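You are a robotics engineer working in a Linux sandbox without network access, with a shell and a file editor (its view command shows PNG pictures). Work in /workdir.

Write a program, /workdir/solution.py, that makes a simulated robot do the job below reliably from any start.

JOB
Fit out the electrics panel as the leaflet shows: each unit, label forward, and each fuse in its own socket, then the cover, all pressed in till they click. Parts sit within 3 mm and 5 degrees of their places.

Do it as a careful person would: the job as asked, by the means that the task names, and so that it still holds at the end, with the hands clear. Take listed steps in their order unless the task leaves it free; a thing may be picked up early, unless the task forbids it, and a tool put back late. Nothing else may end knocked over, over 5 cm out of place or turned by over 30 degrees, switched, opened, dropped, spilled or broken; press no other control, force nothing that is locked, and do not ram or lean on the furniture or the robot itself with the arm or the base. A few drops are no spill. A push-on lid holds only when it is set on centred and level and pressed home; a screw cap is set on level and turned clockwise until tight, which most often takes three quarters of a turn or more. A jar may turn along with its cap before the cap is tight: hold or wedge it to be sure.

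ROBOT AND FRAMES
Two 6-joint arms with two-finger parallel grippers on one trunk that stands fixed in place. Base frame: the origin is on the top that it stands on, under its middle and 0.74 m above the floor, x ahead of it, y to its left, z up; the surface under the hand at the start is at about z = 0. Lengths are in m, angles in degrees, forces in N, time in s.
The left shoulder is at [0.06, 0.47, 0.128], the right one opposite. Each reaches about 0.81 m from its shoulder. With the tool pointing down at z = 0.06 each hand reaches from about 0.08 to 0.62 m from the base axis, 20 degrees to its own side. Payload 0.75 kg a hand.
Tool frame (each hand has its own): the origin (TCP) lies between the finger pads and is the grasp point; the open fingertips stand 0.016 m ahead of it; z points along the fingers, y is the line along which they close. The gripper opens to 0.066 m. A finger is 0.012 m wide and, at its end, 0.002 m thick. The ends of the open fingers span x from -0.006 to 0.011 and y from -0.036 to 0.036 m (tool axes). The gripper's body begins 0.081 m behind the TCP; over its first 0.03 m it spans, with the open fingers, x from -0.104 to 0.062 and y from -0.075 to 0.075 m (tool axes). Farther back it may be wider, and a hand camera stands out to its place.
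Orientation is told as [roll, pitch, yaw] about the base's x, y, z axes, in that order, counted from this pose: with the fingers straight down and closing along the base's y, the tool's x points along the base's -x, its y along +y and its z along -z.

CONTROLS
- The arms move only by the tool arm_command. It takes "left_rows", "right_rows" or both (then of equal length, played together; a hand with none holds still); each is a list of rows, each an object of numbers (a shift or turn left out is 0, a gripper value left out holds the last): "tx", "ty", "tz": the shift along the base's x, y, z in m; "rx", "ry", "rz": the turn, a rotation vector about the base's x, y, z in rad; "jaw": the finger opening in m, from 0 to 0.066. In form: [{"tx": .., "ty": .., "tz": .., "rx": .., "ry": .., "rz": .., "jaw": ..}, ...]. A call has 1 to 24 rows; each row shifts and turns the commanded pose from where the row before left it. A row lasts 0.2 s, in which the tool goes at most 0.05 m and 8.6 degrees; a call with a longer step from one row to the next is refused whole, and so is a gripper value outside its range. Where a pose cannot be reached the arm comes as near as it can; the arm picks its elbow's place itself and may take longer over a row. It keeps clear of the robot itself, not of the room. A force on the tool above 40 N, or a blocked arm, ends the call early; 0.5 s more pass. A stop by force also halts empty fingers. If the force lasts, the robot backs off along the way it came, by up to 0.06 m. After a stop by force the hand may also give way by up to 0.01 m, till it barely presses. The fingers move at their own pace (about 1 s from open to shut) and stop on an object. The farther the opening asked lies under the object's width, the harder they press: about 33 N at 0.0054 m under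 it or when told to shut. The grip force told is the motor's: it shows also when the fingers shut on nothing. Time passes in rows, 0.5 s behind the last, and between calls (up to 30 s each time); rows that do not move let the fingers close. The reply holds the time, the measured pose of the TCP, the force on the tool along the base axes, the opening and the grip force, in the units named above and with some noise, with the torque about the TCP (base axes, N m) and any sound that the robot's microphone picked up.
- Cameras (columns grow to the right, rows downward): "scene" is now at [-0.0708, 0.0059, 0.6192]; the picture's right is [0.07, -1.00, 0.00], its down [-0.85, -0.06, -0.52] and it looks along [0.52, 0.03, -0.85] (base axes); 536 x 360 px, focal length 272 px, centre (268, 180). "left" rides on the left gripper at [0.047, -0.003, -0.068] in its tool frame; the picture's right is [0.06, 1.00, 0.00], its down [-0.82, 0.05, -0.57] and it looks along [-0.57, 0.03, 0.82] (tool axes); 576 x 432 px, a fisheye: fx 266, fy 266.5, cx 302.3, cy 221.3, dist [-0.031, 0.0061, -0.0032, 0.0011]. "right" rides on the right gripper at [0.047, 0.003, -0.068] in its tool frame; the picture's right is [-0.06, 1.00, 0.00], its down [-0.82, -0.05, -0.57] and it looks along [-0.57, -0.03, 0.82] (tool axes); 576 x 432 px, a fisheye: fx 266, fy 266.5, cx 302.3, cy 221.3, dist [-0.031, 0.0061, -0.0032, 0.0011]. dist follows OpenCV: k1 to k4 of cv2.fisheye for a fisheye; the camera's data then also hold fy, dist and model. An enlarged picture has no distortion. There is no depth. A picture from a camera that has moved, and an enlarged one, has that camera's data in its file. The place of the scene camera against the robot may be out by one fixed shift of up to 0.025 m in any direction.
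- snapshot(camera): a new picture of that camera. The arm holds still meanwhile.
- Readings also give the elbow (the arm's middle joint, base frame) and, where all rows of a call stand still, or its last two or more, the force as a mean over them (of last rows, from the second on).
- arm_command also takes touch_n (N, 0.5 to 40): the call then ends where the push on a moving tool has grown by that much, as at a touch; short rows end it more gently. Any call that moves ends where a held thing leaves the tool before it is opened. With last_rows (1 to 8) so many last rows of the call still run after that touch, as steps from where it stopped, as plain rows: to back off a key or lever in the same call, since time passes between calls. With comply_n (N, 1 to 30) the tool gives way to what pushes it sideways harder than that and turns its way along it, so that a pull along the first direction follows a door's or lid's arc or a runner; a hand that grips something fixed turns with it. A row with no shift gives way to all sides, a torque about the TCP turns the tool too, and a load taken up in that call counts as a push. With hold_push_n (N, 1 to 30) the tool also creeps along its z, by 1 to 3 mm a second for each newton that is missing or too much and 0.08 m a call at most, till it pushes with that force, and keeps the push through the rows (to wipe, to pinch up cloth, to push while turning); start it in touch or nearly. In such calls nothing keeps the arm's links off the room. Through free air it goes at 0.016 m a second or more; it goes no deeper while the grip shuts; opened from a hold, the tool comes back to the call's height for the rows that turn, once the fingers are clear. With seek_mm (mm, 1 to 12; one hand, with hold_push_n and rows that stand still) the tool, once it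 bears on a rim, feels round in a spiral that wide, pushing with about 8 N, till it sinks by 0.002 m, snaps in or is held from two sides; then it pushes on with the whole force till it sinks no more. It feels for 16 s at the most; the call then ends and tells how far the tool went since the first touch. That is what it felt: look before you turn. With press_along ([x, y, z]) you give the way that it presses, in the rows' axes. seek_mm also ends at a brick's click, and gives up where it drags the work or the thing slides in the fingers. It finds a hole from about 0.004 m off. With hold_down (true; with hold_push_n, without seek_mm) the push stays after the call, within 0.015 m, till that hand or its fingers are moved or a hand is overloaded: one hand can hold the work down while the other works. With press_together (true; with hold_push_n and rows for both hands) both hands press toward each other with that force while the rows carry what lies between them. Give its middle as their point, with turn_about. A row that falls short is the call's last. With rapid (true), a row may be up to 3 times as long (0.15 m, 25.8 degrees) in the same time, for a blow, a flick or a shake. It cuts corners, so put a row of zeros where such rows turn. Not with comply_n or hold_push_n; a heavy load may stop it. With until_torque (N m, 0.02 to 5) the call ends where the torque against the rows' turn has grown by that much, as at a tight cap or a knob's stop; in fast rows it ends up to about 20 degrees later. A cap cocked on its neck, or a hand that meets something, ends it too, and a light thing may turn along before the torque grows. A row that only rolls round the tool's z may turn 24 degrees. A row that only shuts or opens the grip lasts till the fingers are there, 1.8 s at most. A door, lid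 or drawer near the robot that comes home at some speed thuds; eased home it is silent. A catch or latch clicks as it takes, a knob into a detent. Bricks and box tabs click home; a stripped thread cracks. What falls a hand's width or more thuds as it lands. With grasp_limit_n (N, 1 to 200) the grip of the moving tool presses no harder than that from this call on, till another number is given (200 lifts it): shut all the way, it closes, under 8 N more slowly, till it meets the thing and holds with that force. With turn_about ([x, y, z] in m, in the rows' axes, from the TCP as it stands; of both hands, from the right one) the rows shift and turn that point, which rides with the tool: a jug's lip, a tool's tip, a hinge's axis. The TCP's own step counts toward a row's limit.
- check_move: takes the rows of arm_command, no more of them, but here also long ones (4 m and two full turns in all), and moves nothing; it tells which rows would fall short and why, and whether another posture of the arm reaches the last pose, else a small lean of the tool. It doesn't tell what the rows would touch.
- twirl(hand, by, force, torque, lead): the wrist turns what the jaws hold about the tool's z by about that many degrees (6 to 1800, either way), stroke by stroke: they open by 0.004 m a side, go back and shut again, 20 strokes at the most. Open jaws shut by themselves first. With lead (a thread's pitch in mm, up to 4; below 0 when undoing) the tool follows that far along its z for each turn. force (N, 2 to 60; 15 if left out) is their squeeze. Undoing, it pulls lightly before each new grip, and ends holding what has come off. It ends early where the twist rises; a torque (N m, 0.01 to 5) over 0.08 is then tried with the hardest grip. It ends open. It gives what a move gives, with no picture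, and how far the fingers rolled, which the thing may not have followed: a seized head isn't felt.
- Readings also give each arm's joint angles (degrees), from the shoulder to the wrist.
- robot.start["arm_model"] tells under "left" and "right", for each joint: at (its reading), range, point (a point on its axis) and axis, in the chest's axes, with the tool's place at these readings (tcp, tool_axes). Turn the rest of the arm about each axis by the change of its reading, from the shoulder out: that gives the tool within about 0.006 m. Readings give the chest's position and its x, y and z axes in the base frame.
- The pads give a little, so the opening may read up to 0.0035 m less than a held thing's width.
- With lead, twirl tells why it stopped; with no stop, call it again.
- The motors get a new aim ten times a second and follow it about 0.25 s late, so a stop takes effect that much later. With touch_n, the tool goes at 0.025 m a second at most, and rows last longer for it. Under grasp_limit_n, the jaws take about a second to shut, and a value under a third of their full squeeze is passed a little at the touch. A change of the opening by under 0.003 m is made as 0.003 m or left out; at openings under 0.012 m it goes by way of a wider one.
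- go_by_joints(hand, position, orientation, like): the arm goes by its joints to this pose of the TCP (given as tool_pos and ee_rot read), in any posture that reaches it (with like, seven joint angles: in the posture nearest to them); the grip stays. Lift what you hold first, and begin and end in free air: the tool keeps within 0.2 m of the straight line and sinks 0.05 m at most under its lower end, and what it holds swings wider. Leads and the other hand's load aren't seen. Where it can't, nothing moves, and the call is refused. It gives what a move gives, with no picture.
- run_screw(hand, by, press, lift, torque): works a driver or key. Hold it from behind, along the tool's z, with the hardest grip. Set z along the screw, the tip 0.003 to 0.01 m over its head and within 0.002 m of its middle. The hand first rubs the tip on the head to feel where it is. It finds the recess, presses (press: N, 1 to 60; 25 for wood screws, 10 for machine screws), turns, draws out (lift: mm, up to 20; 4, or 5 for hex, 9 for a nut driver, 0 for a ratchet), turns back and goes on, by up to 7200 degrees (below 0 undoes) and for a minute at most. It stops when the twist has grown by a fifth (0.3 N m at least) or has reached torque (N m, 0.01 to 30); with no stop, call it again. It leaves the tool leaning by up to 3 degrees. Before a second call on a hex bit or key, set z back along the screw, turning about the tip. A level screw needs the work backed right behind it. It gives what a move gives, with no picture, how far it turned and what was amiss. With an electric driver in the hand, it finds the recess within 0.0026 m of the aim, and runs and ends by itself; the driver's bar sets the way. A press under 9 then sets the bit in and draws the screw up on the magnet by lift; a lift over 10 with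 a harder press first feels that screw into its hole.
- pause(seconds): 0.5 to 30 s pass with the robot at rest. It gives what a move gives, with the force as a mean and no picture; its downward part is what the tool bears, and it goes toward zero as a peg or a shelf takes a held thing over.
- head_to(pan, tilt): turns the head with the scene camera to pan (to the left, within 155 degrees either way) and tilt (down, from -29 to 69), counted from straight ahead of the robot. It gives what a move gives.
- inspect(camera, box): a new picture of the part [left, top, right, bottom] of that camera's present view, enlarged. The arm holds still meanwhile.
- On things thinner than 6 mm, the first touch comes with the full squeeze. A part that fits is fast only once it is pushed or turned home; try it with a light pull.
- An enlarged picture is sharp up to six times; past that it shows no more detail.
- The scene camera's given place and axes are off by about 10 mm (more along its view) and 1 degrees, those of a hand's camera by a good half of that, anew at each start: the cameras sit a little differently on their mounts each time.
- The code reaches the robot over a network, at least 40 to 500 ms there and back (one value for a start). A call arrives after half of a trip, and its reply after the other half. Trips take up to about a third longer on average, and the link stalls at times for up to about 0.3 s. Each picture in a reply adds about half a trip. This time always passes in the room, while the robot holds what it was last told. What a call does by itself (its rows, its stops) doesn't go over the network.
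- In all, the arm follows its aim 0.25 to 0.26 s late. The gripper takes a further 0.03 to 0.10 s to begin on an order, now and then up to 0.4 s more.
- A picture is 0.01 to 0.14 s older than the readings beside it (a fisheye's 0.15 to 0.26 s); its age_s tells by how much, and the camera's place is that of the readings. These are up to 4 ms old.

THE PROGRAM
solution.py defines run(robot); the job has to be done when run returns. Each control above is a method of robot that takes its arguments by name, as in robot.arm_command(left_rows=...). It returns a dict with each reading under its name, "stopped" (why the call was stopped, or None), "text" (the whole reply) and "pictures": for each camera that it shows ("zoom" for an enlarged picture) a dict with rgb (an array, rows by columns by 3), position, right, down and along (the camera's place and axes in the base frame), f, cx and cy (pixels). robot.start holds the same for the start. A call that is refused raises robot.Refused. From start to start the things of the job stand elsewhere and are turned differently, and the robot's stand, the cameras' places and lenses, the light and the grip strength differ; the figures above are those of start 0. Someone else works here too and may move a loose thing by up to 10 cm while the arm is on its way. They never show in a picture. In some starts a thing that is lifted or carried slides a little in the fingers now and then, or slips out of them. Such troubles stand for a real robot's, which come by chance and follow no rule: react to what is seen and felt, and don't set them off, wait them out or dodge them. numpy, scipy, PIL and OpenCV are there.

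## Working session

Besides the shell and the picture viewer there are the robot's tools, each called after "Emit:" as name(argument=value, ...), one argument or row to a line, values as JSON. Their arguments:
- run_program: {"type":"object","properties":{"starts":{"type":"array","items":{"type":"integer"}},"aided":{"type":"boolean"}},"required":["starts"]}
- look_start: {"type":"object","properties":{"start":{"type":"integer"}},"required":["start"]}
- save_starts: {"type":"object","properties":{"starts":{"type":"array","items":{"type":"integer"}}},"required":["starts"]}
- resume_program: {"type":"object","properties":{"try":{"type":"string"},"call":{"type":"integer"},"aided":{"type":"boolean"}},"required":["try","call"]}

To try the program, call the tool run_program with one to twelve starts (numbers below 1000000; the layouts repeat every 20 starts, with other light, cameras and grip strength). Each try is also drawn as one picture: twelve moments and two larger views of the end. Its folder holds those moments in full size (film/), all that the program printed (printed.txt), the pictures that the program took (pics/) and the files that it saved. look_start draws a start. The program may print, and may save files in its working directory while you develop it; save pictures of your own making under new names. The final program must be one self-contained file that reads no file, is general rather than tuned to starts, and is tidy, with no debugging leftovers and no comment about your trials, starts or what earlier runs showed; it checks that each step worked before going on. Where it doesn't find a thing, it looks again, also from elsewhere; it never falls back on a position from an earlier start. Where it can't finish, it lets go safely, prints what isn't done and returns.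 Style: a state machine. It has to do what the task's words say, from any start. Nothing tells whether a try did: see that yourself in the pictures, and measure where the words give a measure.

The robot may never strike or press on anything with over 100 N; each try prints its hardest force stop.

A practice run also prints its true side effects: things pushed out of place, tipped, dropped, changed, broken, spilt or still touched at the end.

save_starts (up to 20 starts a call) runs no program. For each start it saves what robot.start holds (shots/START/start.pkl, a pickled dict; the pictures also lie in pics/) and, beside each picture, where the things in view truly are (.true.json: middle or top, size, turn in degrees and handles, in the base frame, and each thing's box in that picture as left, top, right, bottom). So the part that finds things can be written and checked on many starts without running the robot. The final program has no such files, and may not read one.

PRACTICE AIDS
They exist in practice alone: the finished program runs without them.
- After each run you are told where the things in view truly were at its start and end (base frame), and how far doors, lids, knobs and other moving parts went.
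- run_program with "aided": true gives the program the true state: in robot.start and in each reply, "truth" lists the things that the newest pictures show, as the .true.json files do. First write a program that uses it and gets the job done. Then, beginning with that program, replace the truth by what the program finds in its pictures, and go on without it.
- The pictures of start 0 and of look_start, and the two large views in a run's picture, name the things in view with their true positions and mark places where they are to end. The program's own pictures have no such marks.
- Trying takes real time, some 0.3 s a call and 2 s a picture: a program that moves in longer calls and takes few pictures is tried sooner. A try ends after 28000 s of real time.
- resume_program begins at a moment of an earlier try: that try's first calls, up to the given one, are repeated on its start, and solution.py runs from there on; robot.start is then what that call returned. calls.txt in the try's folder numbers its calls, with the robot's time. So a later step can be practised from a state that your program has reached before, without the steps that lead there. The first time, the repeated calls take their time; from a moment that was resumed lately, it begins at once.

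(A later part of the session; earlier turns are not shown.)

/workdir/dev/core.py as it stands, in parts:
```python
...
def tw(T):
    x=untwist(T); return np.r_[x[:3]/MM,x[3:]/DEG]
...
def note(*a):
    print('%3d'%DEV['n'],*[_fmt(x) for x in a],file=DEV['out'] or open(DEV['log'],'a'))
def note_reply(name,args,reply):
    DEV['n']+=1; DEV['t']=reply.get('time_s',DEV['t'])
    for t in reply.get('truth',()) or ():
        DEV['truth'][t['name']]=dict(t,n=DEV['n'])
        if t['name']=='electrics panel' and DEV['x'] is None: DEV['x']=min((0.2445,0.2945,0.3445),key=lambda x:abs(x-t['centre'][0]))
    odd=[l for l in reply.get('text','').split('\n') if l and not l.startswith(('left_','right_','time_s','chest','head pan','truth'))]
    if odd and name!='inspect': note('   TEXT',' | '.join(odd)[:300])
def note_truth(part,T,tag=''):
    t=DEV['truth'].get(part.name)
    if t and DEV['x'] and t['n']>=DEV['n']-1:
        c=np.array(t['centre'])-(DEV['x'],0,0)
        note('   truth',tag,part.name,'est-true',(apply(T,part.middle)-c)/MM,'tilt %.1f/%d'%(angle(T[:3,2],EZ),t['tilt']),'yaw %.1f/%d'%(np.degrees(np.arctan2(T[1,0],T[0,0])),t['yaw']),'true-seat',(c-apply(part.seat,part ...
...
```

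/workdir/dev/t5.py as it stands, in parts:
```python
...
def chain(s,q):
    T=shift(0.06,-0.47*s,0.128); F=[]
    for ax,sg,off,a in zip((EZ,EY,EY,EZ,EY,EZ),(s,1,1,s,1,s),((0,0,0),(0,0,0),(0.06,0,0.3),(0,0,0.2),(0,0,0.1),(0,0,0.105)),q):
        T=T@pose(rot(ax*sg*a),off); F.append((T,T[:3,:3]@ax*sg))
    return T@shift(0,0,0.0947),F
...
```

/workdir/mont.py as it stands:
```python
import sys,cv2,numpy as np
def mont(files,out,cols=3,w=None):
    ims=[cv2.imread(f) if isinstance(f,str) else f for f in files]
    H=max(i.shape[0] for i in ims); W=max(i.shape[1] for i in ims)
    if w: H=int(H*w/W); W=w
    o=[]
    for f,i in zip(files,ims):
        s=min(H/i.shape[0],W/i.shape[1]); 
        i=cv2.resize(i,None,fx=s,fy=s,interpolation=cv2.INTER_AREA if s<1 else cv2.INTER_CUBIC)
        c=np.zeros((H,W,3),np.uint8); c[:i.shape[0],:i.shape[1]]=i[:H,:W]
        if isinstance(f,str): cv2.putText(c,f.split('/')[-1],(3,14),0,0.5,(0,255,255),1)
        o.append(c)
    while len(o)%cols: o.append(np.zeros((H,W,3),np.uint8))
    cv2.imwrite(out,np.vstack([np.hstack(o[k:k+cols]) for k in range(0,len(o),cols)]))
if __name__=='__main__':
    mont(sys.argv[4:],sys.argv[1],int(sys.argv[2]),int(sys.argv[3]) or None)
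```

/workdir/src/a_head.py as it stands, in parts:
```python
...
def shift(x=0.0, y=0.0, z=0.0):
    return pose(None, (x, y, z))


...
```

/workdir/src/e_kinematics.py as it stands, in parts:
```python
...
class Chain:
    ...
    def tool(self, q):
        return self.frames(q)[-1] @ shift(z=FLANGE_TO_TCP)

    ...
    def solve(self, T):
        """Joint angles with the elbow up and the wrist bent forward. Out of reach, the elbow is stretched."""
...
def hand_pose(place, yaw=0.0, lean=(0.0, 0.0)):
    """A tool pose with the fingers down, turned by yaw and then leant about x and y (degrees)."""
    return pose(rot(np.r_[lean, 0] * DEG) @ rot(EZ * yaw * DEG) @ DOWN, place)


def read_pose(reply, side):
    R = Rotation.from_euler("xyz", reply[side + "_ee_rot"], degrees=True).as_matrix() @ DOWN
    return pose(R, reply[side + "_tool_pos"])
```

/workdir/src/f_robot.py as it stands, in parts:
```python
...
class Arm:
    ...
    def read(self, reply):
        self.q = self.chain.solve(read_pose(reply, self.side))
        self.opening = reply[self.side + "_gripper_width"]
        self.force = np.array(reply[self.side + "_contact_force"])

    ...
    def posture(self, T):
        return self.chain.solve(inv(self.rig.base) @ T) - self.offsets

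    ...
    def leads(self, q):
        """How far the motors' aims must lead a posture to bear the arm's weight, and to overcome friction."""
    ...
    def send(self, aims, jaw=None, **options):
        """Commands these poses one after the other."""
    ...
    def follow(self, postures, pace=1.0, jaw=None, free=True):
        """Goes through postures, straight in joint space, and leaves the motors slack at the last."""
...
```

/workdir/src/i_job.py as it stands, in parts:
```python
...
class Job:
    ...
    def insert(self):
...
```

View /workdir/runs/014_start0/film.png

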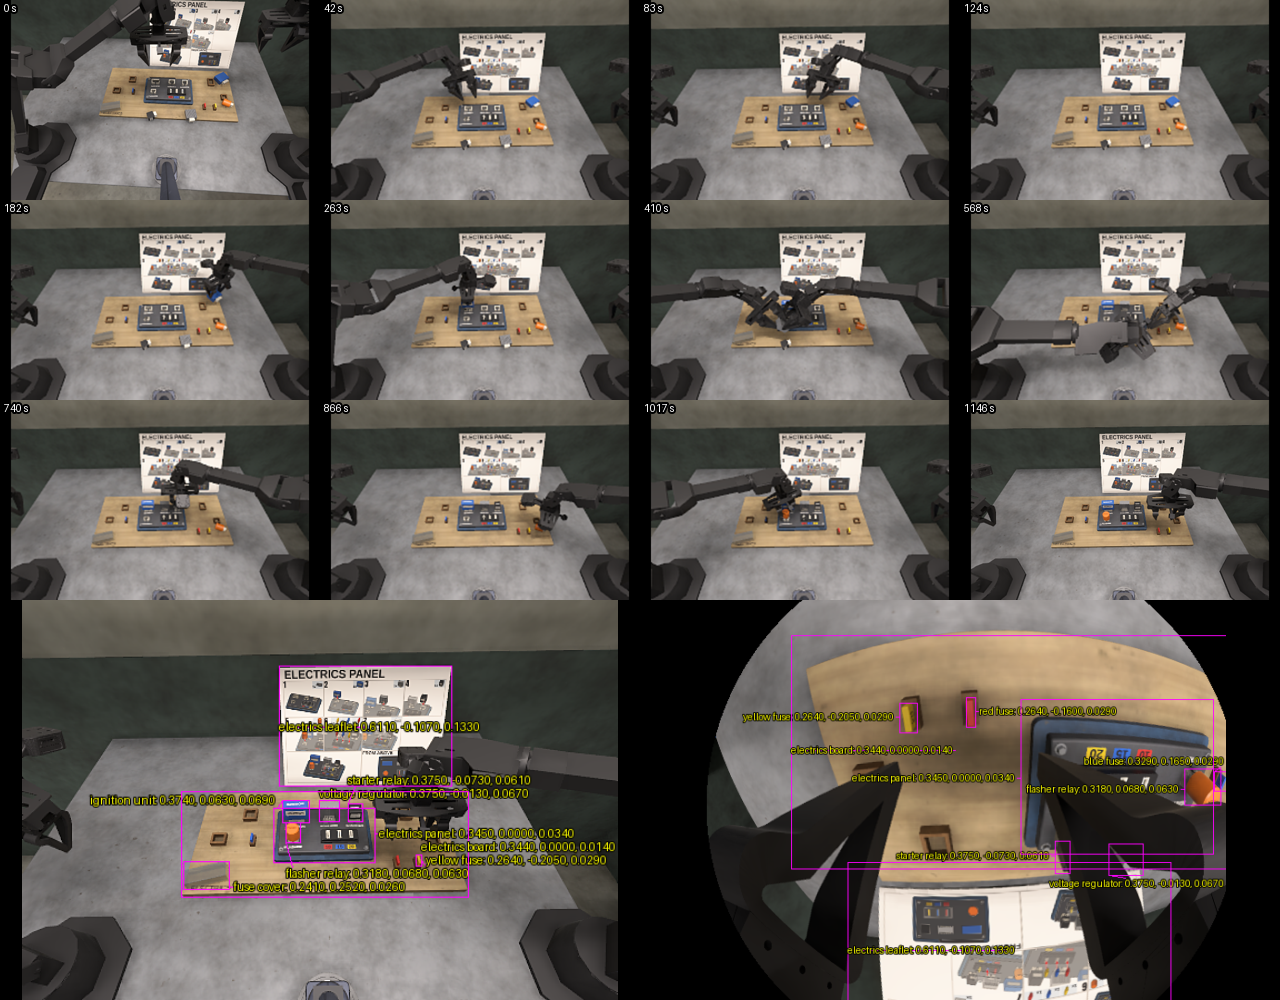

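```bash
cd /workdir; sed -i "s/if l and not l.startswith(('left_',/if l and 'joints allow' not in l and not l.startswith(('left_',/" dev/core.py; cd runs/014_start0; grep -v 'joints allow.*\]$' log.txt | awk '$1>=95 && $1<=150' | cut -c1-200; grep 'TEXT' log.txt | grep -v '^... *TEXT [a-z]* joints allow[^|]*$' | cut -c1-250
```

```text
 96 hold left (0.30 0.28) 227.40 23.00 [1.20 0.33 3.32 0.80 -0.82 -0.09] sd [0.22 0.08 0.08 0.11 0.24 0.09]
 96    truth  ignition unit est-true [0.01 0.11 -0.70] tilt 1.0/1 yaw 0.2/-90 true-seat [0.58 4.00 40]
 97 seat 0.62 665.60 [-0.03 0.57 -0.59 0.07 0.03 0.01]
 97 align [0.25 3.27 40 -0.73 0.69 0.18]
 99    glide 0 0.65 [-0.08 0.28 -0.46 0.04 0.37 -0.10]
100    glide 1 2.21 [0.06 0.24 0.01 -0.17 -0.10 0.05]
101    glide 2 1.16 [0.08 -0.07 0.21 -0.03 0.00 0.06]
102    glide 3 0.71 [-0.05 -0.18 0.23 0.10 -0.07 -0.08]
103    glide 4 2.71 [-0.05 0.04 -0.44 -0.00 0.03 -0.08]
104    glide 5 0.42 [-0.04 0.01 0.03 0.03 0.02 -0.07]
106 hold left (0.28 0.29) 234.00 23.00 [-0.26 -0.16 0.22 -0.05 0.53 0.36] sd [0.17 0.08 0.08 0.11 0.19 0.10]
106    truth  ignition unit est-true [0.27 -0.07 -1.06] tilt 0.7/0 yaw -0.4/-90 true-seat [-0.42 1.00 23]
107 seat 0.61 649.70 [0.14 0.23 -0.09 0.04 0.03 0.08]
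107 align [-0.36 1.07 22 0.69 0.10 -0.44]
108    glide 0 1.27 [0.16 0.28 -0.34 -0.15 0.16 0.24]
109    glide 1 0.66 [-0.00 0.07 -0.19 -0.03 0.06 0.06]
110    glide 2 0.76 [-0.07 -0.00 -0.00 0.06 0.16 -0.01]
111    glide 3 0.98 [0.06 -0.24 0.30 0.03 -0.19 -0.18]
112    glide 4 0.88 [0.08 -0.26 0.30 -0.11 -0.29 0.15]
113    glide 5 0.50 [-0.02 -0.16 0.24 -0.04 -0.27 0.04]
115 hold left (0.32 0.31) 234.60 23.00 [0.27 -0.24 -0.21 0.05 -0.52 0.82] sd [0.18 0.08 0.08 0.11 0.20 0.10]
115    truth  ignition unit est-true [0.41 0.09 -0.80] tilt 0.8/1 yaw -0.7/-90 true-seat [-1.42 0.00 18]
116 seat 0.62 604.50 [-0.23 0.37 -0.14 0.12 -0.01 0.03]
116 align [-0.94 -0.58 17 -0.82 0.34 -0.70]
117    glide 0 0.98 [-0.01 0.22 -0.34 -0.16 0.19 -0.21]
118    glide 1 1.54 [0.01 0.21 -0.15 -0.02 -0.14 0.10]
119    glide 2 1.42 [-0.02 0.16 -0.09 0.27 0.10 -0.45]
120    glide 3 1.26 [0.04 0.05 0.04 -0.35 -0.05 0.66]
121    glide 4 1.02 [-0.19 0.00 0.04 0.27 0.13 -0.42]
122    glide 5 2.53 [0.16 -0.09 -0.24 -0.18 -0.01 0.46]
124 hold left (0.28 0.27) 232.20 23.00 [0.96 0.51 -0.29 0.24 -1.56 -1.21] sd [0.29 0.07 0.08 0.09 0.32 0.08]
124    truth  ignition unit est-true [0.44 0.25 -0.62] tilt 1.2/0 yaw 1.0/-89 true-seat [-2.42 1.00 14]
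125 seat 0.63 625.50 [0.11 0.20 0.40 0.10 -0.02 0.03]
125 align [-2.23 0.50 13 -1.27 0.33 1.00]
126    glide 0 3.67 [-0.10 -0.08 -0.54 0.15 0.38 -0.05]
127    glide 1 2.39 [0.08 0.08 -0.57 -0.12 0.41 0.05]
128    glide 2 4.49 [0.05 0.14 0.61 0.04 -0.55 0.05]
129    glide 3 1.65 [-0.17 0.01 -0.00 0.03 0.17 -0.19]
130    glide 4 2.07 [-0.03 0.07 -0.42 0.01 0.12 0.04]
131    glide 5 1.16 [0.02 -0.09 0.04 -0.07 -0.24 0.09]
133 hold left (0.28 0.27) 231.70 23.00 [-0.96 -0.39 0.41 -0.15 1.60 0.79] sd [0.18 0.08 0.08 0.10 0.20 0.10]
133    truth  ignition unit est-true [-0.08 -0.68 -1.05] tilt 2.3/2 yaw -1.3/-91 true-seat [-2.42 3.00 17]
134 seat 0.63 687.30 [0.28 0.07 -0.00 0.01 -0.04 0.06]
134 align [-2.93 3.35 16 2.24 0.39 -1.33]
135    glide 0 1.94 [-0.01 0.21 -0.38 -0.00 -0.08 0.35]
136    glide 1 1.63 [-0.02 -0.19 0.44 0.02 -0.09 -0.05]
137    glide 2 0.74 [0.01 -0.22 0.27 0.01 -0.16 0.28]
138    glide 3 1.84 [0.01 0.29 -0.63 -0.00 0.22 -0.13]
139    glide 4 2.01 [-0.01 0.29 -0.52 0.07 0.04 0.14]
140    glide 5 2.94 [-0.00 -0.32 0.95 -0.20 -0.52 -0.21]
143    enter 14.00 [0.14 0.94 12 0.21 0.01 -0.23] [8.00 -11 1.30]
144    enter 12.00 [-0.90 0.45 12 0.11 0.12 0.17] [1.00 -1.70 -0.30]
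145    enter 10.00 [-0.42 -0.32 11 -0.09 0.03 0.17] [3.00 -3.70 2.50]
146    enter 8.00 [-0.14 -0.99 9.93 -0.29 -0.06 0.17] [2.40 -3.80 2.80]
147    enter 6.00 [-0.14 -0.81 9.53 -0.19 -0.06 0.17] [-2.30 3.90 4.80]
148    push 4 9.23 [3.90 -3.30 15] [0.11 0.10 -0.30 -0.10 0.00 -0.10]
149    push 8 2.62 [1.80 -2.30 3.20] [-0.48 1.12 -6.90 0.42 0.38 0.01]
150    push 12 0.42 [-2.20 3.40 13] [-0.19 0.71 -9.10 0.01 0.10 0.01]
152    TEXT left joints allow a turn about the tool's z of: [130.0, -210.0] | heard: snap
240    TEXT left joints allow a turn about the tool's z of: [310.0, -30.0] | heard: snap
351    TEXT right joints allow a turn about the tool's z of: [300.0, -40.0] | heard: snap
357    TEXT right joints allow a turn about the tool's z of: [300.0, -40.0] | stops so far: 1, the hardest at 40 N | stopped in row 2 (right hand): the force on the tool passed its limit at 40 N (the readings are from after the stop); the commanded p
358    TEXT left joints allow a turn about the tool's z of: [170.0, -170.0] | stops so far: 1, the hardest at 40 N
359    TEXT left joints allow a turn about the tool's z of: [170.0, -170.0] | stops so far: 1, the hardest at 40 N
360    TEXT left joints allow a turn about the tool's z of: [170.0, -170.0] | stops so far: 1, the hardest at 40 N
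361    TEXT right joints allow a turn about the tool's z of: [300.0, -40.0] | stops so far: 1, the hardest at 40 N
362    TEXT right joints allow a turn about the tool's z of: [300.0, -40.0] | heard: pop | stops so far: 1, the hardest at 40 N
364    TEXT right joints allow a turn about the tool's z of: [300.0, -40.0] | stops so far: 1, the hardest at 40 N
367    TEXT right joints allow a turn about the tool's z of: [300.0, -40.0] | stops so far: 1, the hardest at 40 N
368    TEXT right joints allow a turn about the tool's z of: [300.0, -40.0] | stops so far: 1, the hardest at 40 N
369    TEXT right joints allow a turn about the tool's z of: [300.0, -40.0] | stops so far: 1, the hardest at 40 N
370    TEXT right joints allow a turn about the tool's z of: [300.0, -40.0] | stops so far: 1, the hardest at 40 N
371    TEXT right joints allow a turn about the tool's z of: [300.0, -40.0] | stops so far: 1, the hardest at 40 N
372    TEXT right joints allow a turn about the tool's z of: [300.0, -40.0] | stops so far: 1, the hardest at 40 N
373    TEXT right joints allow a turn about the tool's z of: [300.0, -40.0] | stops so far: 1, the hardest at 40 N
374    TEXT right joints allow a turn about the tool's z of: [300.0, -40.0] | stops so far: 1, the hardest at 40 N
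377    TEXT right joints allow a turn about the tool's z of: [300.0, -40.0] | stops so far: 1, the hardest at 40 N
378    TEXT right joints allow a turn about the tool's z of: [300.0, -50.0] | stops so far: 1, the hardest at 40 N
379    TEXT right joints allow a turn about the tool's z of: [300.0, -40.0] | stops so far: 1, the hardest at 40 N
380    TEXT right joints allow a turn about the tool's z of: [300.0, -40.0] | stops so far: 1, the hardest at 40 N
381    TEXT right joints allow a turn about the tool's z of: [300.0, -40.0] | stops so far: 1, the hardest at 40 N
382    TEXT right joints allow a turn about the tool's z of: [300.0, -40.0] | stops so far: 1, the hardest at 40 N
383    TEXT right joints allow a turn about the tool's z of: [300.0, -40.0] | stops so far: 1, the hardest at 40 N
386    TEXT right joints allow a turn about the tool's z of: [300.0, -40.0] | stops so far: 1, the hardest at 40 N
387    TEXT right joints allow a turn about the tool's z of: [300.0, -40.0] | stops so far: 1, the hardest at 40 N
388    TEXT right joints allow a turn about the tool's z of: [300.0, -50.0] | stops so far: 1, the hardest at 40 N
389    TEXT right joints allow a turn about the tool's z of: [300.0, -40.0] | stops so far: 1, the hardest at 40 N
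390    TEXT right joints allow a turn about the tool's z of: [300.0, -40.0] | stops so far: 1, the hardest at 40 N
391    TEXT right joints allow a turn about the tool's z of: [300.0, -40.0] | stops so far: 1, the hardest at 40 N
392    TEXT right joints allow a turn about the tool's z of: [300.0, -40.0] | stops so far: 1, the hardest at 40 N
395    TEXT right joints allow a turn about the tool's z of: [300.0, -40.0] | stops so far: 1, the hardest at 40 N
396    TEXT right joints allow a turn about the tool's z of: [300.0, -40.0] | stops so far: 1, the hardest at 40 N
397    TEXT right joints allow a turn about the tool's z of: [300.0, -40.0] | stops so far: 1, the hardest at 40 N
398    TEXT right joints allow a turn about the tool's z of: [300.0, -40.0] | stops so far: 1, the hardest at 40 N
399    TEXT right joints allow a turn about the tool's z of: [300.0, -40.0] | stops so far: 1, the hardest at 40 N
400    TEXT right joints allow a turn about the tool's z of: [300.0, -50.0] | stops so far: 1, the hardest at 40 N
401    TEXT right joints allow a turn about the tool's z of: [300.0, -40.0] | stops so far: 1, the hardest at 40 N
403    TEXT right joints allow a turn about the tool's z of: [300.0, -40.0] | stops so far: 1, the hardest at 40 N
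406    TEXT right joints allow a turn about the tool's z of: [300.0, -40.0] | stops so far: 1, the hardest at 40 N
407    TEXT right joints allow a turn about the tool's z of: [300.0, -40.0] | stops so far: 1, the hardest at 40 N
408    TEXT right joints allow a turn about the tool's z of: [300.0, -50.0] | stops so far: 1, the hardest at 40 N
409    TEXT right joints allow a turn about the tool's z of: [300.0, -40.0] | stops so far: 1, the hardest at 40 N
410    TEXT right joints allow a turn about the tool's z of: [300.0, -40.0] | stops so far: 1, the hardest at 40 N
411    TEXT right joints allow a turn about the tool's z of: [300.0, -40.0] | stops so far: 1, the hardest at 40 N
412    TEXT right joints allow a turn about the tool's z of: [300.0, -40.0] | stops so far: 1, the hardest at 40 N
413    TEXT right joints allow a turn about the tool's z of: [300.0, -40.0] | stops so far: 1, the hardest at 40 N
416    TEXT right joints allow a turn about the tool's z of: [300.0, -40.0] | stops so far: 1, the hardest at 40 N
417    TEXT right joints allow a turn about the tool's z of: [300.0, -40.0] | stops so far: 1, the hardest at 40 N
418    TEXT right joints allow a turn about the tool's z of: [300.0, -40.0] | stops so far: 1, the hardest at 40 N
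419    TEXT right joints allow a turn about the tool's z of: [300.0, -40.0] | stops so far: 1, the hardest at 40 N
420    TEXT right joints allow a turn about the tool's z of: [300.0, -40.0] | stops so far: 1, the hardest at 40 N
421    TEXT right joints allow a turn about the tool's z of: [300.0, -40.0] | stops so far: 1, the hardest at 40 N
422    TEXT right joints allow a turn about the tool's z of: [300.0, -40.0] | stops so far: 1, the hardest at 40 N
425    TEXT right joints allow a turn about the tool's z of: [300.0, -50.0] | stops so far: 1, the hardest at 40 N
428    TEXT right joints allow a turn about the tool's z of: [300.0, -40.0] | stops so far: 1, the hardest at 40 N
429    TEXT right joints allow a turn about the tool's z of: [300.0, -40.0] | stops so far: 1, the hardest at 40 N
430    TEXT right joints allow a turn about the tool's z of: [300.0, -40.0] | stops so far: 1, the hardest at 40 N
431    TEXT right joints allow a turn about the tool's z of: [300.0, -40.0] | stops so far: 1, the hardest at 40 N
432    TEXT right joints allow a turn about the tool's z of: [300.0, -40.0] | stops so far: 1, the hardest at 40 N
433    TEXT right joints allow a turn about the tool's z of: [300.0, -40.0] | stops so far: 1, the hardest at 40 N
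434    TEXT right joints allow a turn about the tool's z of: [300.0, -40.0] | stops so far: 1, the hardest at 40 N
437    TEXT right joints allow a turn about the tool's z of: [300.0, -40.0] | stops so far: 1, the hardest at 40 N
438    TEXT right joints allow a turn about the tool's z of: [300.0, -40.0] | stops so far: 1, the hardest at 40 N
439    TEXT right joints allow a turn about the tool's z of: [300.0, -40.0] | stops so far: 1, the hardest at 40 N
440    TEXT right joints allow a turn about the tool's z of: [300.0, -40.0] | stops so far: 1, the hardest at 40 N
441    TEXT right joints allow a turn about the tool's z of: [300.0, -40.0] | stops so far: 1, the hardest at 40 N
442    TEXT right joints allow a turn about the tool's z of: [300.0, -40.0] | stops so far: 1, the hardest at 40 N
443    TEXT right joints allow a turn about the tool's z of: [300.0, -40.0] | stops so far: 1, the hardest at 40 N
445    TEXT right joints allow a turn about the tool's z of: [300.0, -40.0] | stops so far: 1, the hardest at 40 N
446    TEXT right joints allow a turn about the tool's z of: [300.0, -50.0] | stops so far: 1, the hardest at 40 N
447    TEXT right joints allow a turn about the tool's z of: [300.0, -40.0] | stops so far: 1, the hardest at 40 N
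448    TEXT right joints allow a turn about the tool's z of: [300.0, -50.0] | stops so far: 1, the hardest at 40 N
449    TEXT right joints allow a turn about the tool's z of: [300.0, -50.0] | stops so far: 1, the hardest at 40 N
450    TEXT right joints allow a turn about the tool's z of: [300.0, -40.0] | stops so far: 1, the hardest at 40 N
451    TEXT right joints allow a turn about the tool's z of: [300.0, -40.0] | stops so far: 1, the hardest at 40 N
452    TEXT right joints allow a turn about the tool's z of: [300.0, -40.0] | stops so far: 1, the hardest at 40 N
453    TEXT right joints allow a turn about the tool's z of: [300.0, -40.0] | stops so far: 1, the hardest at 40 N
454    TEXT right joints allow a turn about the tool's z of: [300.0, -40.0] | stops so far: 1, the hardest at 40 N
455    TEXT right joints allow a turn about the tool's z of: [300.0, -40.0] | heard: snap | stops so far: 1, the hardest at 40 N
456    TEXT right joints allow a turn about the tool's z of: [300.0, -50.0] | stops so far: 1, the hardest at 40 N
457    TEXT right joints allow a turn about the tool's z of: [300.0, -50.0] | stops so far: 1, the hardest at 40 N
458    TEXT right joints allow a turn about the tool's z of: [300.0, -50.0] | stops so far: 1, the hardest at 40 N
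459    TEXT right joints allow a turn about the tool's z of: [300.0, -50.0] | stops so far: 1, the hardest at 40 N
460    TEXT right joints allow a turn about the tool's z of: [300.0, -50.0] | stops so far: 1, the hardest at 40 N
462    TEXT right joints allow a turn about the tool's z of: [300.0, -40.0] | stops so far: 1, the hardest at 40 N
463    TEXT right joints allow a turn about the tool's z of: [300.0, -40.0] | stops so far: 1, the hardest at 40 N
464    TEXT right joints allow a turn about the tool's z of: [300.0, -40.0] | stops so far: 1, the hardest at 40 N
465    TEXT right joints allow a turn about the tool's z of: [300.0, -40.0] | stops so far: 1, the hardest at 40 N
468    TEXT left joints allow a turn about the tool's z of: [170.0, -170.0] | stops so far: 1, the hardest at 40 N
469    TEXT right joints allow a turn about the tool's z of: [170.0, -170.0] | stops so far: 1, the hardest at 40 N
470    TEXT right joints allow a turn about the tool's z of: [170.0, -170.0] | stops so far: 1, the hardest at 40 N
474    TEXT right joints allow a turn about the tool's z of: [190.0, -160.0] | stops so far: 1, the hardest at 40 N
476    TEXT right joints allow a turn about the tool's z of: [190.0, -160.0] | stops so far: 1, the hardest at 40 N
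478    TEXT right joints allow a turn about the tool's z of: [190.0, -160.0] | stops so far: 1, the hardest at 40 N
479    TEXT right joints allow a turn about the tool's z of: [190.0, -160.0] | stops so far: 1, the hardest at 40 N
480    TEXT right joints allow a turn about the tool's z of: [190.0, -160.0] | stops so far: 1, the hardest at 40 N
481    TEXT right joints allow a turn about the tool's z of: [190.0, -160.0] | stops so far: 1, the hardest at 40 N
482    TEXT right joints allow a turn about the tool's z of: [190.0, -160.0] | stops so far: 1, the hardest at 40 N
483    TEXT right joints allow a turn about the tool's z of: [190.0, -160.0] | stops so far: 1, the hardest at 40 N
484    TEXT right joints allow a turn about the tool's z of: [190.0, -160.0] | stops so far: 1, the hardest at 40 N
485    TEXT right joints allow a turn about the tool's z of: [190.0, -160.0] | stops so far: 1, the hardest at 40 N
486    TEXT right joints allow a turn about the tool's z of: [190.0, -160.0] | stops so far: 1, the hardest at 40 N
488    TEXT right joints allow a turn about the tool's z of: [140.0, -200.0] | stops so far: 1, the hardest at 40 N
489    TEXT right joints allow a turn about the tool's z of: [130.0, -210.0] | stops so far: 1, the hardest at 40 N
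492    TEXT right joints allow a turn about the tool's z of: [200.0, -140.0] | stops so far: 1, the hardest at 40 N
494    TEXT left joints allow a turn about the tool's z of: [170.0, -170.0] | stops so far: 1, the hardest at 40 N
496    TEXT left joints allow a turn about the tool's z of: [170.0, -170.0] | stops so far: 1, the hardest at 40 N
498    TEXT left joints allow a turn about the tool's z of: [170.0, -170.0] | stops so far: 1, the hardest at 40 N
499    TEXT left joints allow a turn about the tool's z of: [170.0, -170.0] | stops so far: 1, the hardest at 40 N
500    TEXT left joints allow a turn about the tool's z of: [170.0, -170.0] | stops so far: 1, the hardest at 40 N
501    TEXT left joints allow a turn about the tool's z of: [170.0, -170.0] | stops so far: 1, the hardest at 40 N
502    TEXT left joints allow a turn about the tool's z of: [170.0, -170.0] | stops so far: 1, the hardest at 40 N
503    TEXT left joints allow a turn about the tool's z of: [170.0, -170.0] | stops so far: 1, the hardest at 40 N
504    TEXT left joints allow a turn about the tool's z of: [170.0, -170.0] | stops so far: 1, the hardest at 40 N
505    TEXT left joints allow a turn about the tool's z of: [170.0, -170.0] | stops so far: 1, the hardest at 40 N
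506    TEXT left joints allow a turn about the tool's z of: [170.0, -170.0] | stops so far: 1, the hardest at 40 N
507    TEXT right joints allow a turn about the tool's z of: [200.0, -140.0] | stops so far: 1, the hardest at 40 N
508    TEXT right joints allow a turn about the tool's z of: [200.0, -140.0] | stops so far: 1, the hardest at 40 N
509    TEXT right joints allow a turn about the tool's z of: [200.0, -140.0] | stops so far: 1, the hardest at 40 N
510    TEXT right joints allow a turn about the tool's z of: [170.0, -170.0] | stops so far: 1, the hardest at 40 N
512    TEXT left joints allow a turn about the tool's z of: [130.0, -210.0] | stops so far: 1, the hardest at 40 N
515    TEXT left joints allow a turn about the tool's z of: [70.0, -270.0] | stops so far: 1, the hardest at 40 N
518    TEXT left joints allow a turn about the tool's z of: [30.0, -310.0] | stops so far: 1, the hardest at 40 N
521    TEXT left joints allow a turn about the tool's z of: [140.0, -210.0] | stops so far: 1, the hardest at 40 N
522    TEXT left joints allow a turn about the tool's z of: [250.0, -100.0] | stops so far: 1, the hardest at 40 N
523    TEXT left joints allow a turn about the tool's z of: [250.0, -90.0] | stops so far: 1, the hardest at 40 N
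526    TEXT left joints allow a turn about the tool's z of: [250.0, -90.0] | stops so far: 1, the hardest at 40 N
527    TEXT left joints allow a turn about the tool's z of: [250.0, -90.0] | stops so far: 1, the hardest at 40 N
528    TEXT left joints allow a turn about the tool's z of: [250.0, -90.0] | stops so far: 1, the hardest at 40 N
529    TEXT left joints allow a turn about the tool's z of: [260.0, -90.0] | stops so far: 1, the hardest at 40 N
530    TEXT left joints allow a turn about the tool's z of: [250.0, -90.0] | stops so far: 1, the hardest at 40 N
531    TEXT left joints allow a turn about the tool's z of: [250.0, -90.0] | stops so far: 1, the hardest at 40 N
534    TEXT left joints allow a turn about the tool's z of: [250.0, -90.0] | stops so far: 1, the hardest at 40 N
535    TEXT left joints allow a turn about the tool's z of: [250.0, -90.0] | stops so far: 1, the hardest at 40 N
536    TEXT left joints allow a turn about the tool's z of: [260.0, -90.0] | stops so far: 1, the hardest at 40 N
537    TEXT left joints allow a turn about the tool's z of: [250.0, -90.0] | stops so far: 1, the hardest at 40 N
538    TEXT left joints allow a turn about the tool's z of: [250.0, -90.0] | stops so far: 1, the hardest at 40 N
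539    TEXT left joints allow a turn about the tool's z of: [250.0, -90.0] | stops so far: 1, the hardest at 40 N
540    TEXT left joints allow a turn about the tool's z of: [250.0, -90.0] | stops so far: 1, the hardest at 40 N
543    TEXT left joints allow a turn about the tool's z of: [260.0, -90.0] | stops so far: 1, the hardest at 40 N
544    TEXT left joints allow a turn about the tool's z of: [260.0, -90.0] | stops so far: 1, the hardest at 40 N
545    TEXT left joints allow a turn about the tool's z of: [250.0, -90.0] | stops so far: 1, the hardest at 40 N
546    TEXT left joints allow a turn about the tool's z of: [250.0, -90.0] | stops so far: 1, the hardest at 40 N
547    TEXT left joints allow a turn about the tool's z of: [250.0, -90.0] | stops so far: 1, the hardest at 40 N
548    TEXT left joints allow a turn about the tool's z of: [250.0, -90.0] | stops so far: 1, the hardest at 40 N
549    TEXT left joints allow a turn about the tool's z of: [250.0, -90.0] | stops so far: 1, the hardest at 40 N
552    TEXT left joints allow a turn about the tool's z of: [250.0, -90.0] | stops so far: 1, the hardest at 40 N
553    TEXT left joints allow a turn about the tool's z of: [250.0, -90.0] | stops so far: 1, the hardest at 40 N
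554    TEXT left joints allow a turn about the tool's z of: [250.0, -90.0] | stops so far: 1, the hardest at 40 N
555    TEXT left joints allow a turn about the tool's z of: [250.0, -90.0] | stops so far: 1, the hardest at 40 N
556    TEXT left joints allow a turn about the tool's z of: [260.0, -90.0] | stops so far: 1, the hardest at 40 N
557    TEXT left joints allow a turn about the tool's z of: [260.0, -90.0] | stops so far: 1, the hardest at 40 N
558    TEXT left joints allow a turn about the tool's z of: [250.0, -90.0] | stops so far: 1, the hardest at 40 N
561    TEXT left joints allow a turn about the tool's z of: [250.0, -90.0] | stops so far: 1, the hardest at 40 N
562    TEXT left joints allow a turn about the tool's z of: [250.0, -90.0] | stops so far: 1, the hardest at 40 N
563    TEXT left joints allow a turn about the tool's z of: [250.0, -90.0] | stops so far: 1, the hardest at 40 N
564    TEXT left joints allow a turn about the tool's z of: [260.0, -90.0] | stops so far: 1, the hardest at 40 N
565    TEXT left joints allow a turn about the tool's z of: [250.0, -90.0] | stops so far: 1, the hardest at 40 N
566    TEXT left joints allow a turn about the tool's z of: [250.0, -90.0] | stops so far: 1, the hardest at 40 N
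567    TEXT left joints allow a turn about the tool's z of: [260.0, -90.0] | stops so far: 1, the hardest at 40 N
569    TEXT left joints allow a turn about the tool's z of: [250.0, -90.0] | stops so far: 1, the hardest at 40 N
570    TEXT left joints allow a turn about the tool's z of: [250.0, -90.0] | stops so far: 1, the hardest at 40 N
571    TEXT left joints allow a turn about the tool's z of: [250.0, -90.0] | stops so far: 1, the hardest at 40 N
572    TEXT left joints allow a turn about the tool's z of: [250.0, -90.0] | stops so far: 1, the hardest at 40 N
573    TEXT left joints allow a turn about the tool's z of: [250.0, -90.0] | stops so far: 1, the hardest at 40 N
574    TEXT left joints allow a turn about the tool's z of: [250.0, -90.0] | stops so far: 1, the hardest at 40 N
575    TEXT left joints allow a turn about the tool's z of: [250.0, -90.0] | stops so far: 1, the hardest at 40 N
576    TEXT left joints allow a turn about the tool's z of: [250.0, -90.0] | stops so far: 1, the hardest at 40 N
577    TEXT left joints allow a turn about the tool's z of: [250.0, -90.0] | stops so far: 1, the hardest at 40 N
578    TEXT left joints allow a turn about the tool's z of: [250.0, -90.0] | heard: snap | stops so far: 1, the hardest at 40 N
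579    TEXT left joints allow a turn about the tool's z of: [250.0, -90.0] | stops so far: 1, the hardest at 40 N
580    TEXT left joints allow a turn about the tool's z of: [250.0, -90.0] | stops so far: 1, the hardest at 40 N
581    TEXT left joints allow a turn about the tool's z of: [250.0, -90.0] | stops so far: 1, the hardest at 40 N
583    TEXT left joints allow a turn about the tool's z of: [250.0, -90.0] | stops so far: 1, the hardest at 40 N
584    TEXT left joints allow a turn about the tool's z of: [250.0, -90.0] | stops so far: 1, the hardest at 40 N
585    TEXT left joints allow a turn about the tool's z of: [250.0, -90.0] | stops so far: 1, the hardest at 40 N
586    TEXT left joints allow a turn about the tool's z of: [250.0, -90.0] | stops so far: 1, the hardest at 40 N
589    TEXT left joints allow a turn about the tool's z of: [170.0, -170.0] | stops so far: 1, the hardest at 40 N
594    TEXT right joints allow a turn about the tool's z of: [120.0, -230.0] | stops so far: 1, the hardest at 40 N
596    TEXT right joints allow a turn about the tool's z of: [110.0, -230.0] | stops so far: 1, the hardest at 40 N
598    TEXT right joints allow a turn about the tool's z of: [110.0, -230.0] | stops so far: 1, the hardest at 40 N
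599    TEXT right joints allow a turn about the tool's z of: [110.0, -230.0] | stops so far: 1, the hardest at 40 N
600    TEXT right joints allow a turn about the tool's z of: [110.0, -230.0] | stops so far: 1, the hardest at 40 N
601    TEXT right joints allow a turn about the tool's z of: [170.0, -170.0] | stops so far: 1, the hardest at 40 N
605    TEXT right joints allow a turn about the tool's z of: [110.0, -230.0] | stops so far: 1, the hardest at 40 N
607    TEXT right joints allow a turn about the tool's z of: [110.0, -230.0] | stops so far: 1, the hardest at 40 N
609    TEXT right joints allow a turn about the tool's z of: [110.0, -230.0] | stops so far: 1, the hardest at 40 N
610    TEXT right joints allow a turn about the tool's z of: [110.0, -230.0] | stops so far: 1, the hardest at 40 N
611    TEXT right joints allow a turn about the tool's z of: [110.0, -230.0] | stops so far: 1, the hardest at 40 N
612    TEXT right joints allow a turn about the tool's z of: [170.0, -170.0] | stops so far: 1, the hardest at 40 N
616    TEXT right joints allow a turn about the tool's z of: [120.0, -230.0] | stops so far: 1, the hardest at 40 N
618    TEXT right joints allow a turn about the tool's z of: [110.0, -230.0] | stops so far: 1, the hardest at 40 N
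620    TEXT right joints allow a turn about the tool's z of: [110.0, -230.0] | stops so far: 1, the hardest at 40 N
621    TEXT right joints allow a turn about the tool's z of: [110.0, -230.0] | stops so far: 1, the hardest at 40 N
622    TEXT right joints allow a turn about the tool's z of: [110.0, -230.0] | stops so far: 1, the hardest at 40 N
```

```bash
cd /workdir/runs/014_start0; grep -v 'joints allow.*\]$' log.txt | tail -48 | cut -c1-200; grep -E 'push|check|key|show' log.txt | cut -c1-150
```

```text
600 ===== FIND red fuse 1092.20
601    TEXT right joints allow a turn about the tool's z of: [170.0, -170.0] | stops so far: 1, the hardest at 40 N
602 overview red fuse (1.00 0.97 0.20 0.11)
603 zoom red fuse 1.51 [-81 -159 32]
603    truth  red fuse est-true [-0.62 0.76 2.80] tilt 1.4/0 yaw 179.9/-90 true-seat [-58 -150 -26]
603 overview blue fuse (1.04 0.12 1.05 0.09)
603 overview yellow fuse (0.70 0.09 0.14 0.67)
604 zoom yellow fuse 1.32 [-81 -204 32]
604    truth  yellow fuse est-true [-0.67 1.01 2.99] tilt 0.5/0 yaw -180.0/-90 true-seat [-58 -143 -26]
604 overview fuse cover (1.32)
604 ===== PICK red fuse 1096.30
604 plan red fuse -0.32 6 -0.30 -0.03 [0.01] ((right [0.00 0.00 -1.00] [0.00 1.00 0.00] [0.00 0.00 15]))
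604 plan red fuse -0.32 6 -0.30 -0.03 [0.01] ((right [0.00 0.00 -1.00] [0.00 1.00 0.00] [0.00 0.00 15]))
605    TEXT right joints allow a turn about the tool's z of: [110.0, -230.0] | stops so far: 1, the hardest at 40 N
606 look right 1.49 0.72 [1.52 -0.67 -1.34 -0.47 -2.45 0.18]
606    truth  red fuse est-true [0.46 0.19 1.42] tilt 1.3/0 yaw 0.1/-90 true-seat [-58 -150 -26]
607    TEXT right joints allow a turn about the tool's z of: [110.0, -230.0] | stops so far: 1, the hardest at 40 N
608 look right 1.44 0.64 [6.17 0.08 5.75 -0.95 -33 0.16]
608    truth  red fuse est-true [1.18 0.40 5.59] tilt 34.5/0 yaw 0.4/-90 true-seat [-58 -150 -26]
608 TROUBLE the red fuse isn't where it was
608 ===== RECOVER red fuse 1111.40
609    TEXT right joints allow a turn about the tool's z of: [110.0, -230.0] | stops so far: 1, the hardest at 40 N
610    TEXT right joints allow a turn about the tool's z of: [110.0, -230.0] | stops so far: 1, the hardest at 40 N
611    TEXT right joints allow a turn about the tool's z of: [110.0, -230.0] | stops so far: 1, the hardest at 40 N
611 ===== FIND red fuse 1119.30
612    TEXT right joints allow a turn about the tool's z of: [170.0, -170.0] | stops so far: 1, the hardest at 40 N
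613 overview red fuse (1.01 0.97 0.19 0.09)
614 zoom red fuse 1.50 [-81 -159 31]
614    truth  red fuse est-true [-0.24 0.59 2.10] tilt 1.7/0 yaw -0.0/-90 true-seat [-58 -150 -26]
614 overview blue fuse (1.04 0.12 1.03 0.09)
614 overview yellow fuse (0.69 0.07 0.13 0.69)
615 zoom yellow fuse 1.33 [-82 -203 34]
615    truth  yellow fuse est-true [-1.42 1.58 4.63] tilt 0.1/0 yaw -179.9/-90 true-seat [-58 -143 -26]
615 overview fuse cover (1.34)
615 ===== PICK red fuse 1123.20
615 plan red fuse -0.31 6 -0.29 -0.03 [0.01] ((right [0.00 0.00 -1.00] [0.00 1.00 0.00] [0.00 0.00 15]))
615 plan red fuse -0.31 6 -0.29 -0.03 [0.01] ((right [0.00 0.00 -1.00] [0.00 1.00 0.00] [0.00 0.00 15]))
616    TEXT right joints allow a turn about the tool's z of: [120.0, -230.0] | stops so far: 1, the hardest at 40 N
617 look right 1.46 0.68 [1.38 -0.49 -0.57 -1.25 -2.49 -0.03]
617    truth  red fuse est-true [0.70 0.33 1.49] tilt 1.2/0 yaw -0.1/-90 true-seat [-58 -150 -26]
618    TEXT right joints allow a turn about the tool's z of: [110.0, -230.0] | stops so far: 1, the hardest at 40 N
619 look right 1.42 0.59 [-8.73 0.10 6.23 -0.87 35 -0.60]
619    truth  red fuse est-true [-2.47 0.56 5.85] tilt 34.2/0 yaw -1.2/-90 true-seat [-58 -150 -26]
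619 TROUBLE the red fuse isn't where it was
619 ===== RECOVER red fuse 1138.00
620    TEXT right joints allow a turn about the tool's z of: [110.0, -230.0] | stops so far: 1, the hardest at 40 N
621    TEXT right joints allow a turn about the tool's z of: [110.0, -230.0] | stops so far: 1, the hardest at 40 N
622    TEXT right joints allow a turn about the tool's z of: [110.0, -230.0] | stops so far: 1, the hardest at 40 N
 73 key ignition unit [1.70 -54] (0.43) [-0.34 0.46 4.74] [0.01 -0.02 5.47]
 73 show 1.43 0.43 [0.08 -0.17 4.78 -0.20 0.59 0.59]
148    push 4 9.23 [3.90 -3.30 15] [0.11 0.10 -0.30 -0.10 0.00 -0.10]
149    push 8 2.62 [1.80 -2.30 3.20] [-0.48 1.12 -6.90 0.42 0.38 0.01]
150    push 12 0.42 [-2.20 3.40 13] [-0.19 0.71 -9.10 0.01 0.10 0.01]
151    push 16 0.32 [2.80 -2.10 20] [-0.19 0.51 -9.20 0.01 0.10 0.01]
152    push 20 -0.28 [-2.00 4.40 21] [-0.39 0.60 -9.80 0.01 0.10 0.01]
153    push 24 -0.37 [-1.00 3.40 28] [-0.29 0.60 -9.90 0.00 -0.00 0.01]
154    push 27 -0.37 [3.40 -4.00 34] [-0.29 0.50 -9.90 -0.10 0.00 0.01]
155    push 30 -0.47 [3.80 -3.10 37] [-0.09 0.49 -10 -0.10 -0.10 0.01]
162 check False 0.54 [0.04 -0.03 -1.04 0.72 -0.09 0.48]
187 key voltage regulator [0.00 -18] (0.35) [0.03 0.01 4.87] [0.01 -0.03 5.47]
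187 show 1.05 0.35 [0.24 -0.18 5.00 -0.12 0.06 0.18]
237    push 4 0.61 [5.00 -7.00 12] [0.12 -0.17 -0.66 -0.20 0.01 0.10]
238    push 8 0.61 [4.40 -6.00 14] [0.02 -0.07 -0.66 -0.20 0.01 0.10]
239    push 12 0.50 [4.70 -6.70 16] [-0.06 -0.06 -0.77 -0.19 0.11 0.17]
240    push 16 -0.68 [5.60 -7.10 18] [0.41 -0.55 -1.95 -0.30 0.01 0.01]
241    push 20 -0.86 [1.00 -2.20 24] [0.70 -0.94 -2.12 -0.40 -0.08 0.03]
242    push 24 -0.86 [-4.30 6.00 20] [0.62 -0.94 -2.13 -0.40 0.02 0.01]
243    push 27 -0.87 [1.00 -3.10 25] [0.53 -0.83 -2.14 -0.39 0.11 -0.02]
244    push 30 -0.96 [3.80 -7.10 31] [0.45 -0.91 -2.22 -0.48 0.21 -0.05]
245    push 33 -1.17 [1.00 -1.40 31] [0.53 -0.83 -2.44 -0.39 0.11 -0.02]
252 check False 0.70 [-0.35 0.07 -1.88 0.12 0.37 0.05]
273 key starter relay [2.61 -43 -14 -8.20] (0.38 0.26 0.23) [0.05 -0.00 4.14] [0.01 -0.03 5.47]
273 show 0.91 0.23 [0.21 0.07 7.54 -2.82 0.09 -179]
349    push 4 5.50 [-2.50 -2.80 8.10] [-0.17 -0.21 -2.45 0.01 0.30 0.00]
350    push 8 3.89 [1.70 2.70 14] [-0.08 -0.12 -4.05 0.11 0.31 0.11]
351    push 12 -0.40 [2.90 2.70 16] [0.09 -0.12 -8.34 0.11 0.21 0.04]
352    push 16 -0.60 [-1.90 -2.70 25] [0.08 -0.12 -8.54 0.11 0.21 0.04]
353    push 20 -0.70 [-2.70 -3.00 26] [0.18 -0.12 -8.64 0.11 0.21 0.14]
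354    push 24 -0.71 [-2.90 -0.50 30] [0.28 -0.04 -8.65 0.21 0.21 0.14]
355    push 27 -0.81 [-0.70 1.10 33] [0.28 -0.03 -8.75 0.21 0.21 0.24]
356    push 30 -0.81 [-5.80 -5.30 29] [0.28 -0.03 -8.75 0.21 0.21 0.24]
453    push 4 3.33 [0.20 2.10 15] [0.07 0.00 -0.59 -0.00 -0.10 0.01]
454    push 8 2.93 [-3.60 -2.30 15] [0.07 0.01 -0.99 -0.00 -0.10 0.01]
455    push 12 -0.98 [-3.50 -2.90 16] [0.11 -0.12 -4.90 -0.29 0.11 0.01]
456    push 16 -1.27 [0.20 1.10 28] [0.25 0.01 -5.19 0.00 -0.10 0.03]
457    push 20 -1.26 [-5.30 -4.70 26] [0.33 0.11 -5.18 -0.00 -0.20 0.03]
458    push 24 -1.25 [-6.50 -7.90 26] [0.33 0.04 -5.17 -0.10 -0.19 0.03]
459    push 27 -1.35 [-3.80 -4.50 32] [0.43 0.04 -5.27 -0.10 -0.20 -0.07]
460    push 30 -1.35 [-2.00 -1.80 35] [0.43 0.14 -5.27 -0.10 -0.19 0.03]
467 check False 0.75 [0.14 0.45 -1.00 0.09 -0.14 -0.02]
491 key flasher relay [63 49 5.63 -26 5.46 7.32 49 1.71 0.66 -24 11 43] (0.32 0.36 0.32 0.31 0.24 0.33 0.33 0.36 0.30) [0.50 -0.52 4.91] [-0.00 -0.02 
491 show 1.28 0.24 [-0.37 0.71 4.35 1.31 0.70 -3.75]
514 key flasher relay [55 23 40 40 16 28 52 24 36 36 8.99 13] (0.19 0.19 0.31 0.23 0.07 0.25 0.21 0.22 0.33) [0.60 -0.92 4.69] [0.04 -0.07 5.38]
514 show 1.47 0.07 [0.73 0.09 0.71 -0.27 -0.11 -0.74]
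517 key flasher relay [37 37 7.54 31 34 33 37 37 3.76 24 32 36] (0.00 0.01 0.31 0.15 0.11 0.31 0.21 0.14 0.05) [0.60 -0.90 4.59] [0.05 -0.07 5.33]
517 show 1.39 0.00 [-2.17 3.06 3.43 -1.97 1.53 -180]
520 key flasher relay [54 31 22 25 25 14 50 30 29 26 21 55] (0.34 0.35 0.35 0.33 0.16 0.28 0.30 0.34 0.36) [0.58 -0.86 4.71] [0.05 -0.07 5.38]
520 show 1.44 0.16 [-0.30 0.97 0.78 0.13 0.04 -0.35]
575    push 4 5.63 [-1.40 3.40 8.10] [-0.10 -0.01 -1.40 -0.00 0.00 0.10]
576    push 8 4.82 [-0.50 1.10 13] [-0.10 0.13 -2.20 0.04 0.13 0.10]
577    push 12 3.72 [0.50 0.30 18] [-0.09 0.13 -3.30 0.04 0.13 0.10]
578    push 16 0.09 [-4.40 5.60 17] [0.10 0.05 -6.93 0.31 0.27 0.11]
579    push 20 0.09 [-1.70 3.60 26] [0.16 0.08 -6.94 0.36 0.18 0.11]
580    push 24 -0.00 [-1.10 1.10 34] [0.30 -0.09 -7.03 0.27 0.14 0.11]
581    push 27 -0.21 [-0.30 2.40 34] [0.30 -0.09 -7.23 0.27 0.14 0.11]
588 check False 0.88 [-0.02 -0.19 0.01 0.17 -0.21 -0.74]
```

```bash
cd /workdir; python - <<'E'
p='dev/core.py'; s=open(p).read()
a=s.index("    odd=["); b=s.index("def note_truth")
s=s[:a]+'''    odd=[l[:150] for l in reply.get('text','').split('\\n') if l.startswith(('heard','stopped')) or 'short' in l or 'itself' in l]
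    if odd: note('   TEXT',' | '.join(odd))
'''+s[b:]
open(p,'w').write(s)
E
cat > solution.py <<'E'
import sys; sys.path.insert(0,'/workdir/dev')
from core import *
def run(robot):
    rig=Rig(robot); rig.base=shift(-0.3); R=[]; rng=np.random.default_rng(0)
    call=rig.call
    def logged(name,**a):
        r=call(name,**a)
        for arm in rig.arms:
            if arm.side+'_rows' in a: R.append(dict(side=arm.side,tag=tag,aim=arm.aim.copy(),q=arm.q.copy(),joints=np.array(r[arm.side+'_joint angles']),pose=read_pose(r,arm.side),force=arm.force,t=r['time_s']))
        return r
    rig.call=logged; tag='go'
    for arm in rig.arms: arm.follow([arm.rest])
    for arm in rig.arms:
        s=-arm.chain.sign
        for place,yaw in (((0.03,0.0,0.14),0),((-0.03,0.07*s,0.14),-90*s)):
            T0=hand_pose(place,yaw); tag='go'; arm.follow([arm.posture(T0)])
            down=np.sign(arm.posture(shift(z=-0.01)@T0)-arm.posture(T0)); down[[0,3,5]]=1
            band=arm.leads(arm.q)[1]; order=arm.chain.solve(arm.aim)+down*band
            last=arm.q
            for k in range(4):
                T=shift(*rng.normal(0,0.0015,3))@T0; goal=arm.posture(T); out=[]
                for it in range(4):
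                    order=order+(goal-arm.q)*(1 if it<2 else 0.6); tag='re'
                    back=order-down*(2*band+0.25*DEG)
                    arm.send([arm.chain.tool(x) for x in(back,back,back,order-down*0.3*DEG,order-down*0.1*DEG,order,order)])
                    out.append((arm.tool()[:3,3]-T[:3,3])/MM)
                note(arm.side,*out,tw(inv(T)@arm.tool())[3:])
            tag='rest'
            for k in range(2): time.sleep(3); arm.send([arm.aim]); note('rest',(arm.tool()[:3,3]-T[:3,3])/MM)
            tag='tri'
            for d in [1]*3+[-1]*12+[1]*12:
                order=order+d*down*0.27*band; arm.send([arm.chain.tool(order)]*2)
        arm.follow([arm.rest])
    pickle.dump(R,open('raw.pkl','wb'))
E
```

```text
(no output)
```

Emit:
run_program(
  starts=[2],
  aided=true,
)

```text
start 2: the program ran to its end; ended at 346 s after 188 calls; force stops 0; side effects: none; picture: runs/015_start2/film.png
truly, at the start (base frame, m): ignition unit middle [0.172, -0.153, 0.026], turned -92.0 degrees; voltage regulator middle [0.356, 0.313, 0.021], turned 1.0 degrees; starter relay middle [0.333, 0.226, 0.028], turned 97.0 degrees; flasher relay middle [0.376, -0.289, 0.029], turned 14.0 degrees; red fuse middle [0.214, -0.16, 0.029], turned -90.0 degrees; blue fuse middle [0.279, 0.165, 0.029], turned -90.0 degrees; yellow fuse middle [0.214, -0.205, 0.029], turned -90.0 degrees; fuse cover middle [0.149, 0.148, 0.025], turned 170.0 degrees; electrics panel middle [0.295, 0.0, 0.034], turned -90.0 degrees; electrics board middle [0.294, 0.0, 0.014], turned -90.0 degrees; electrics leaflet middle [0.564, 0.0, 0.133], turned -90.0 degrees
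truly, at the end (base frame, m): ignition unit middle [0.172, -0.153, 0.026], turned -92.0 degrees; voltage regulator middle [0.356, 0.313, 0.021], turned 1.0 degrees; starter relay middle [0.333, 0.226, 0.028], turned 97.0 degrees; flasher relay middle [0.376, -0.289, 0.029], turned 14.0 degrees; red fuse middle [0.214, -0.16, 0.029], turned -90.0 degrees; blue fuse middle [0.279, 0.165, 0.029], turned -90.0 degrees; yellow fuse middle [0.214, -0.205, 0.029], turned -90.0 degrees; fuse cover middle [0.149, 0.148, 0.025], turned 170.0 degrees
```

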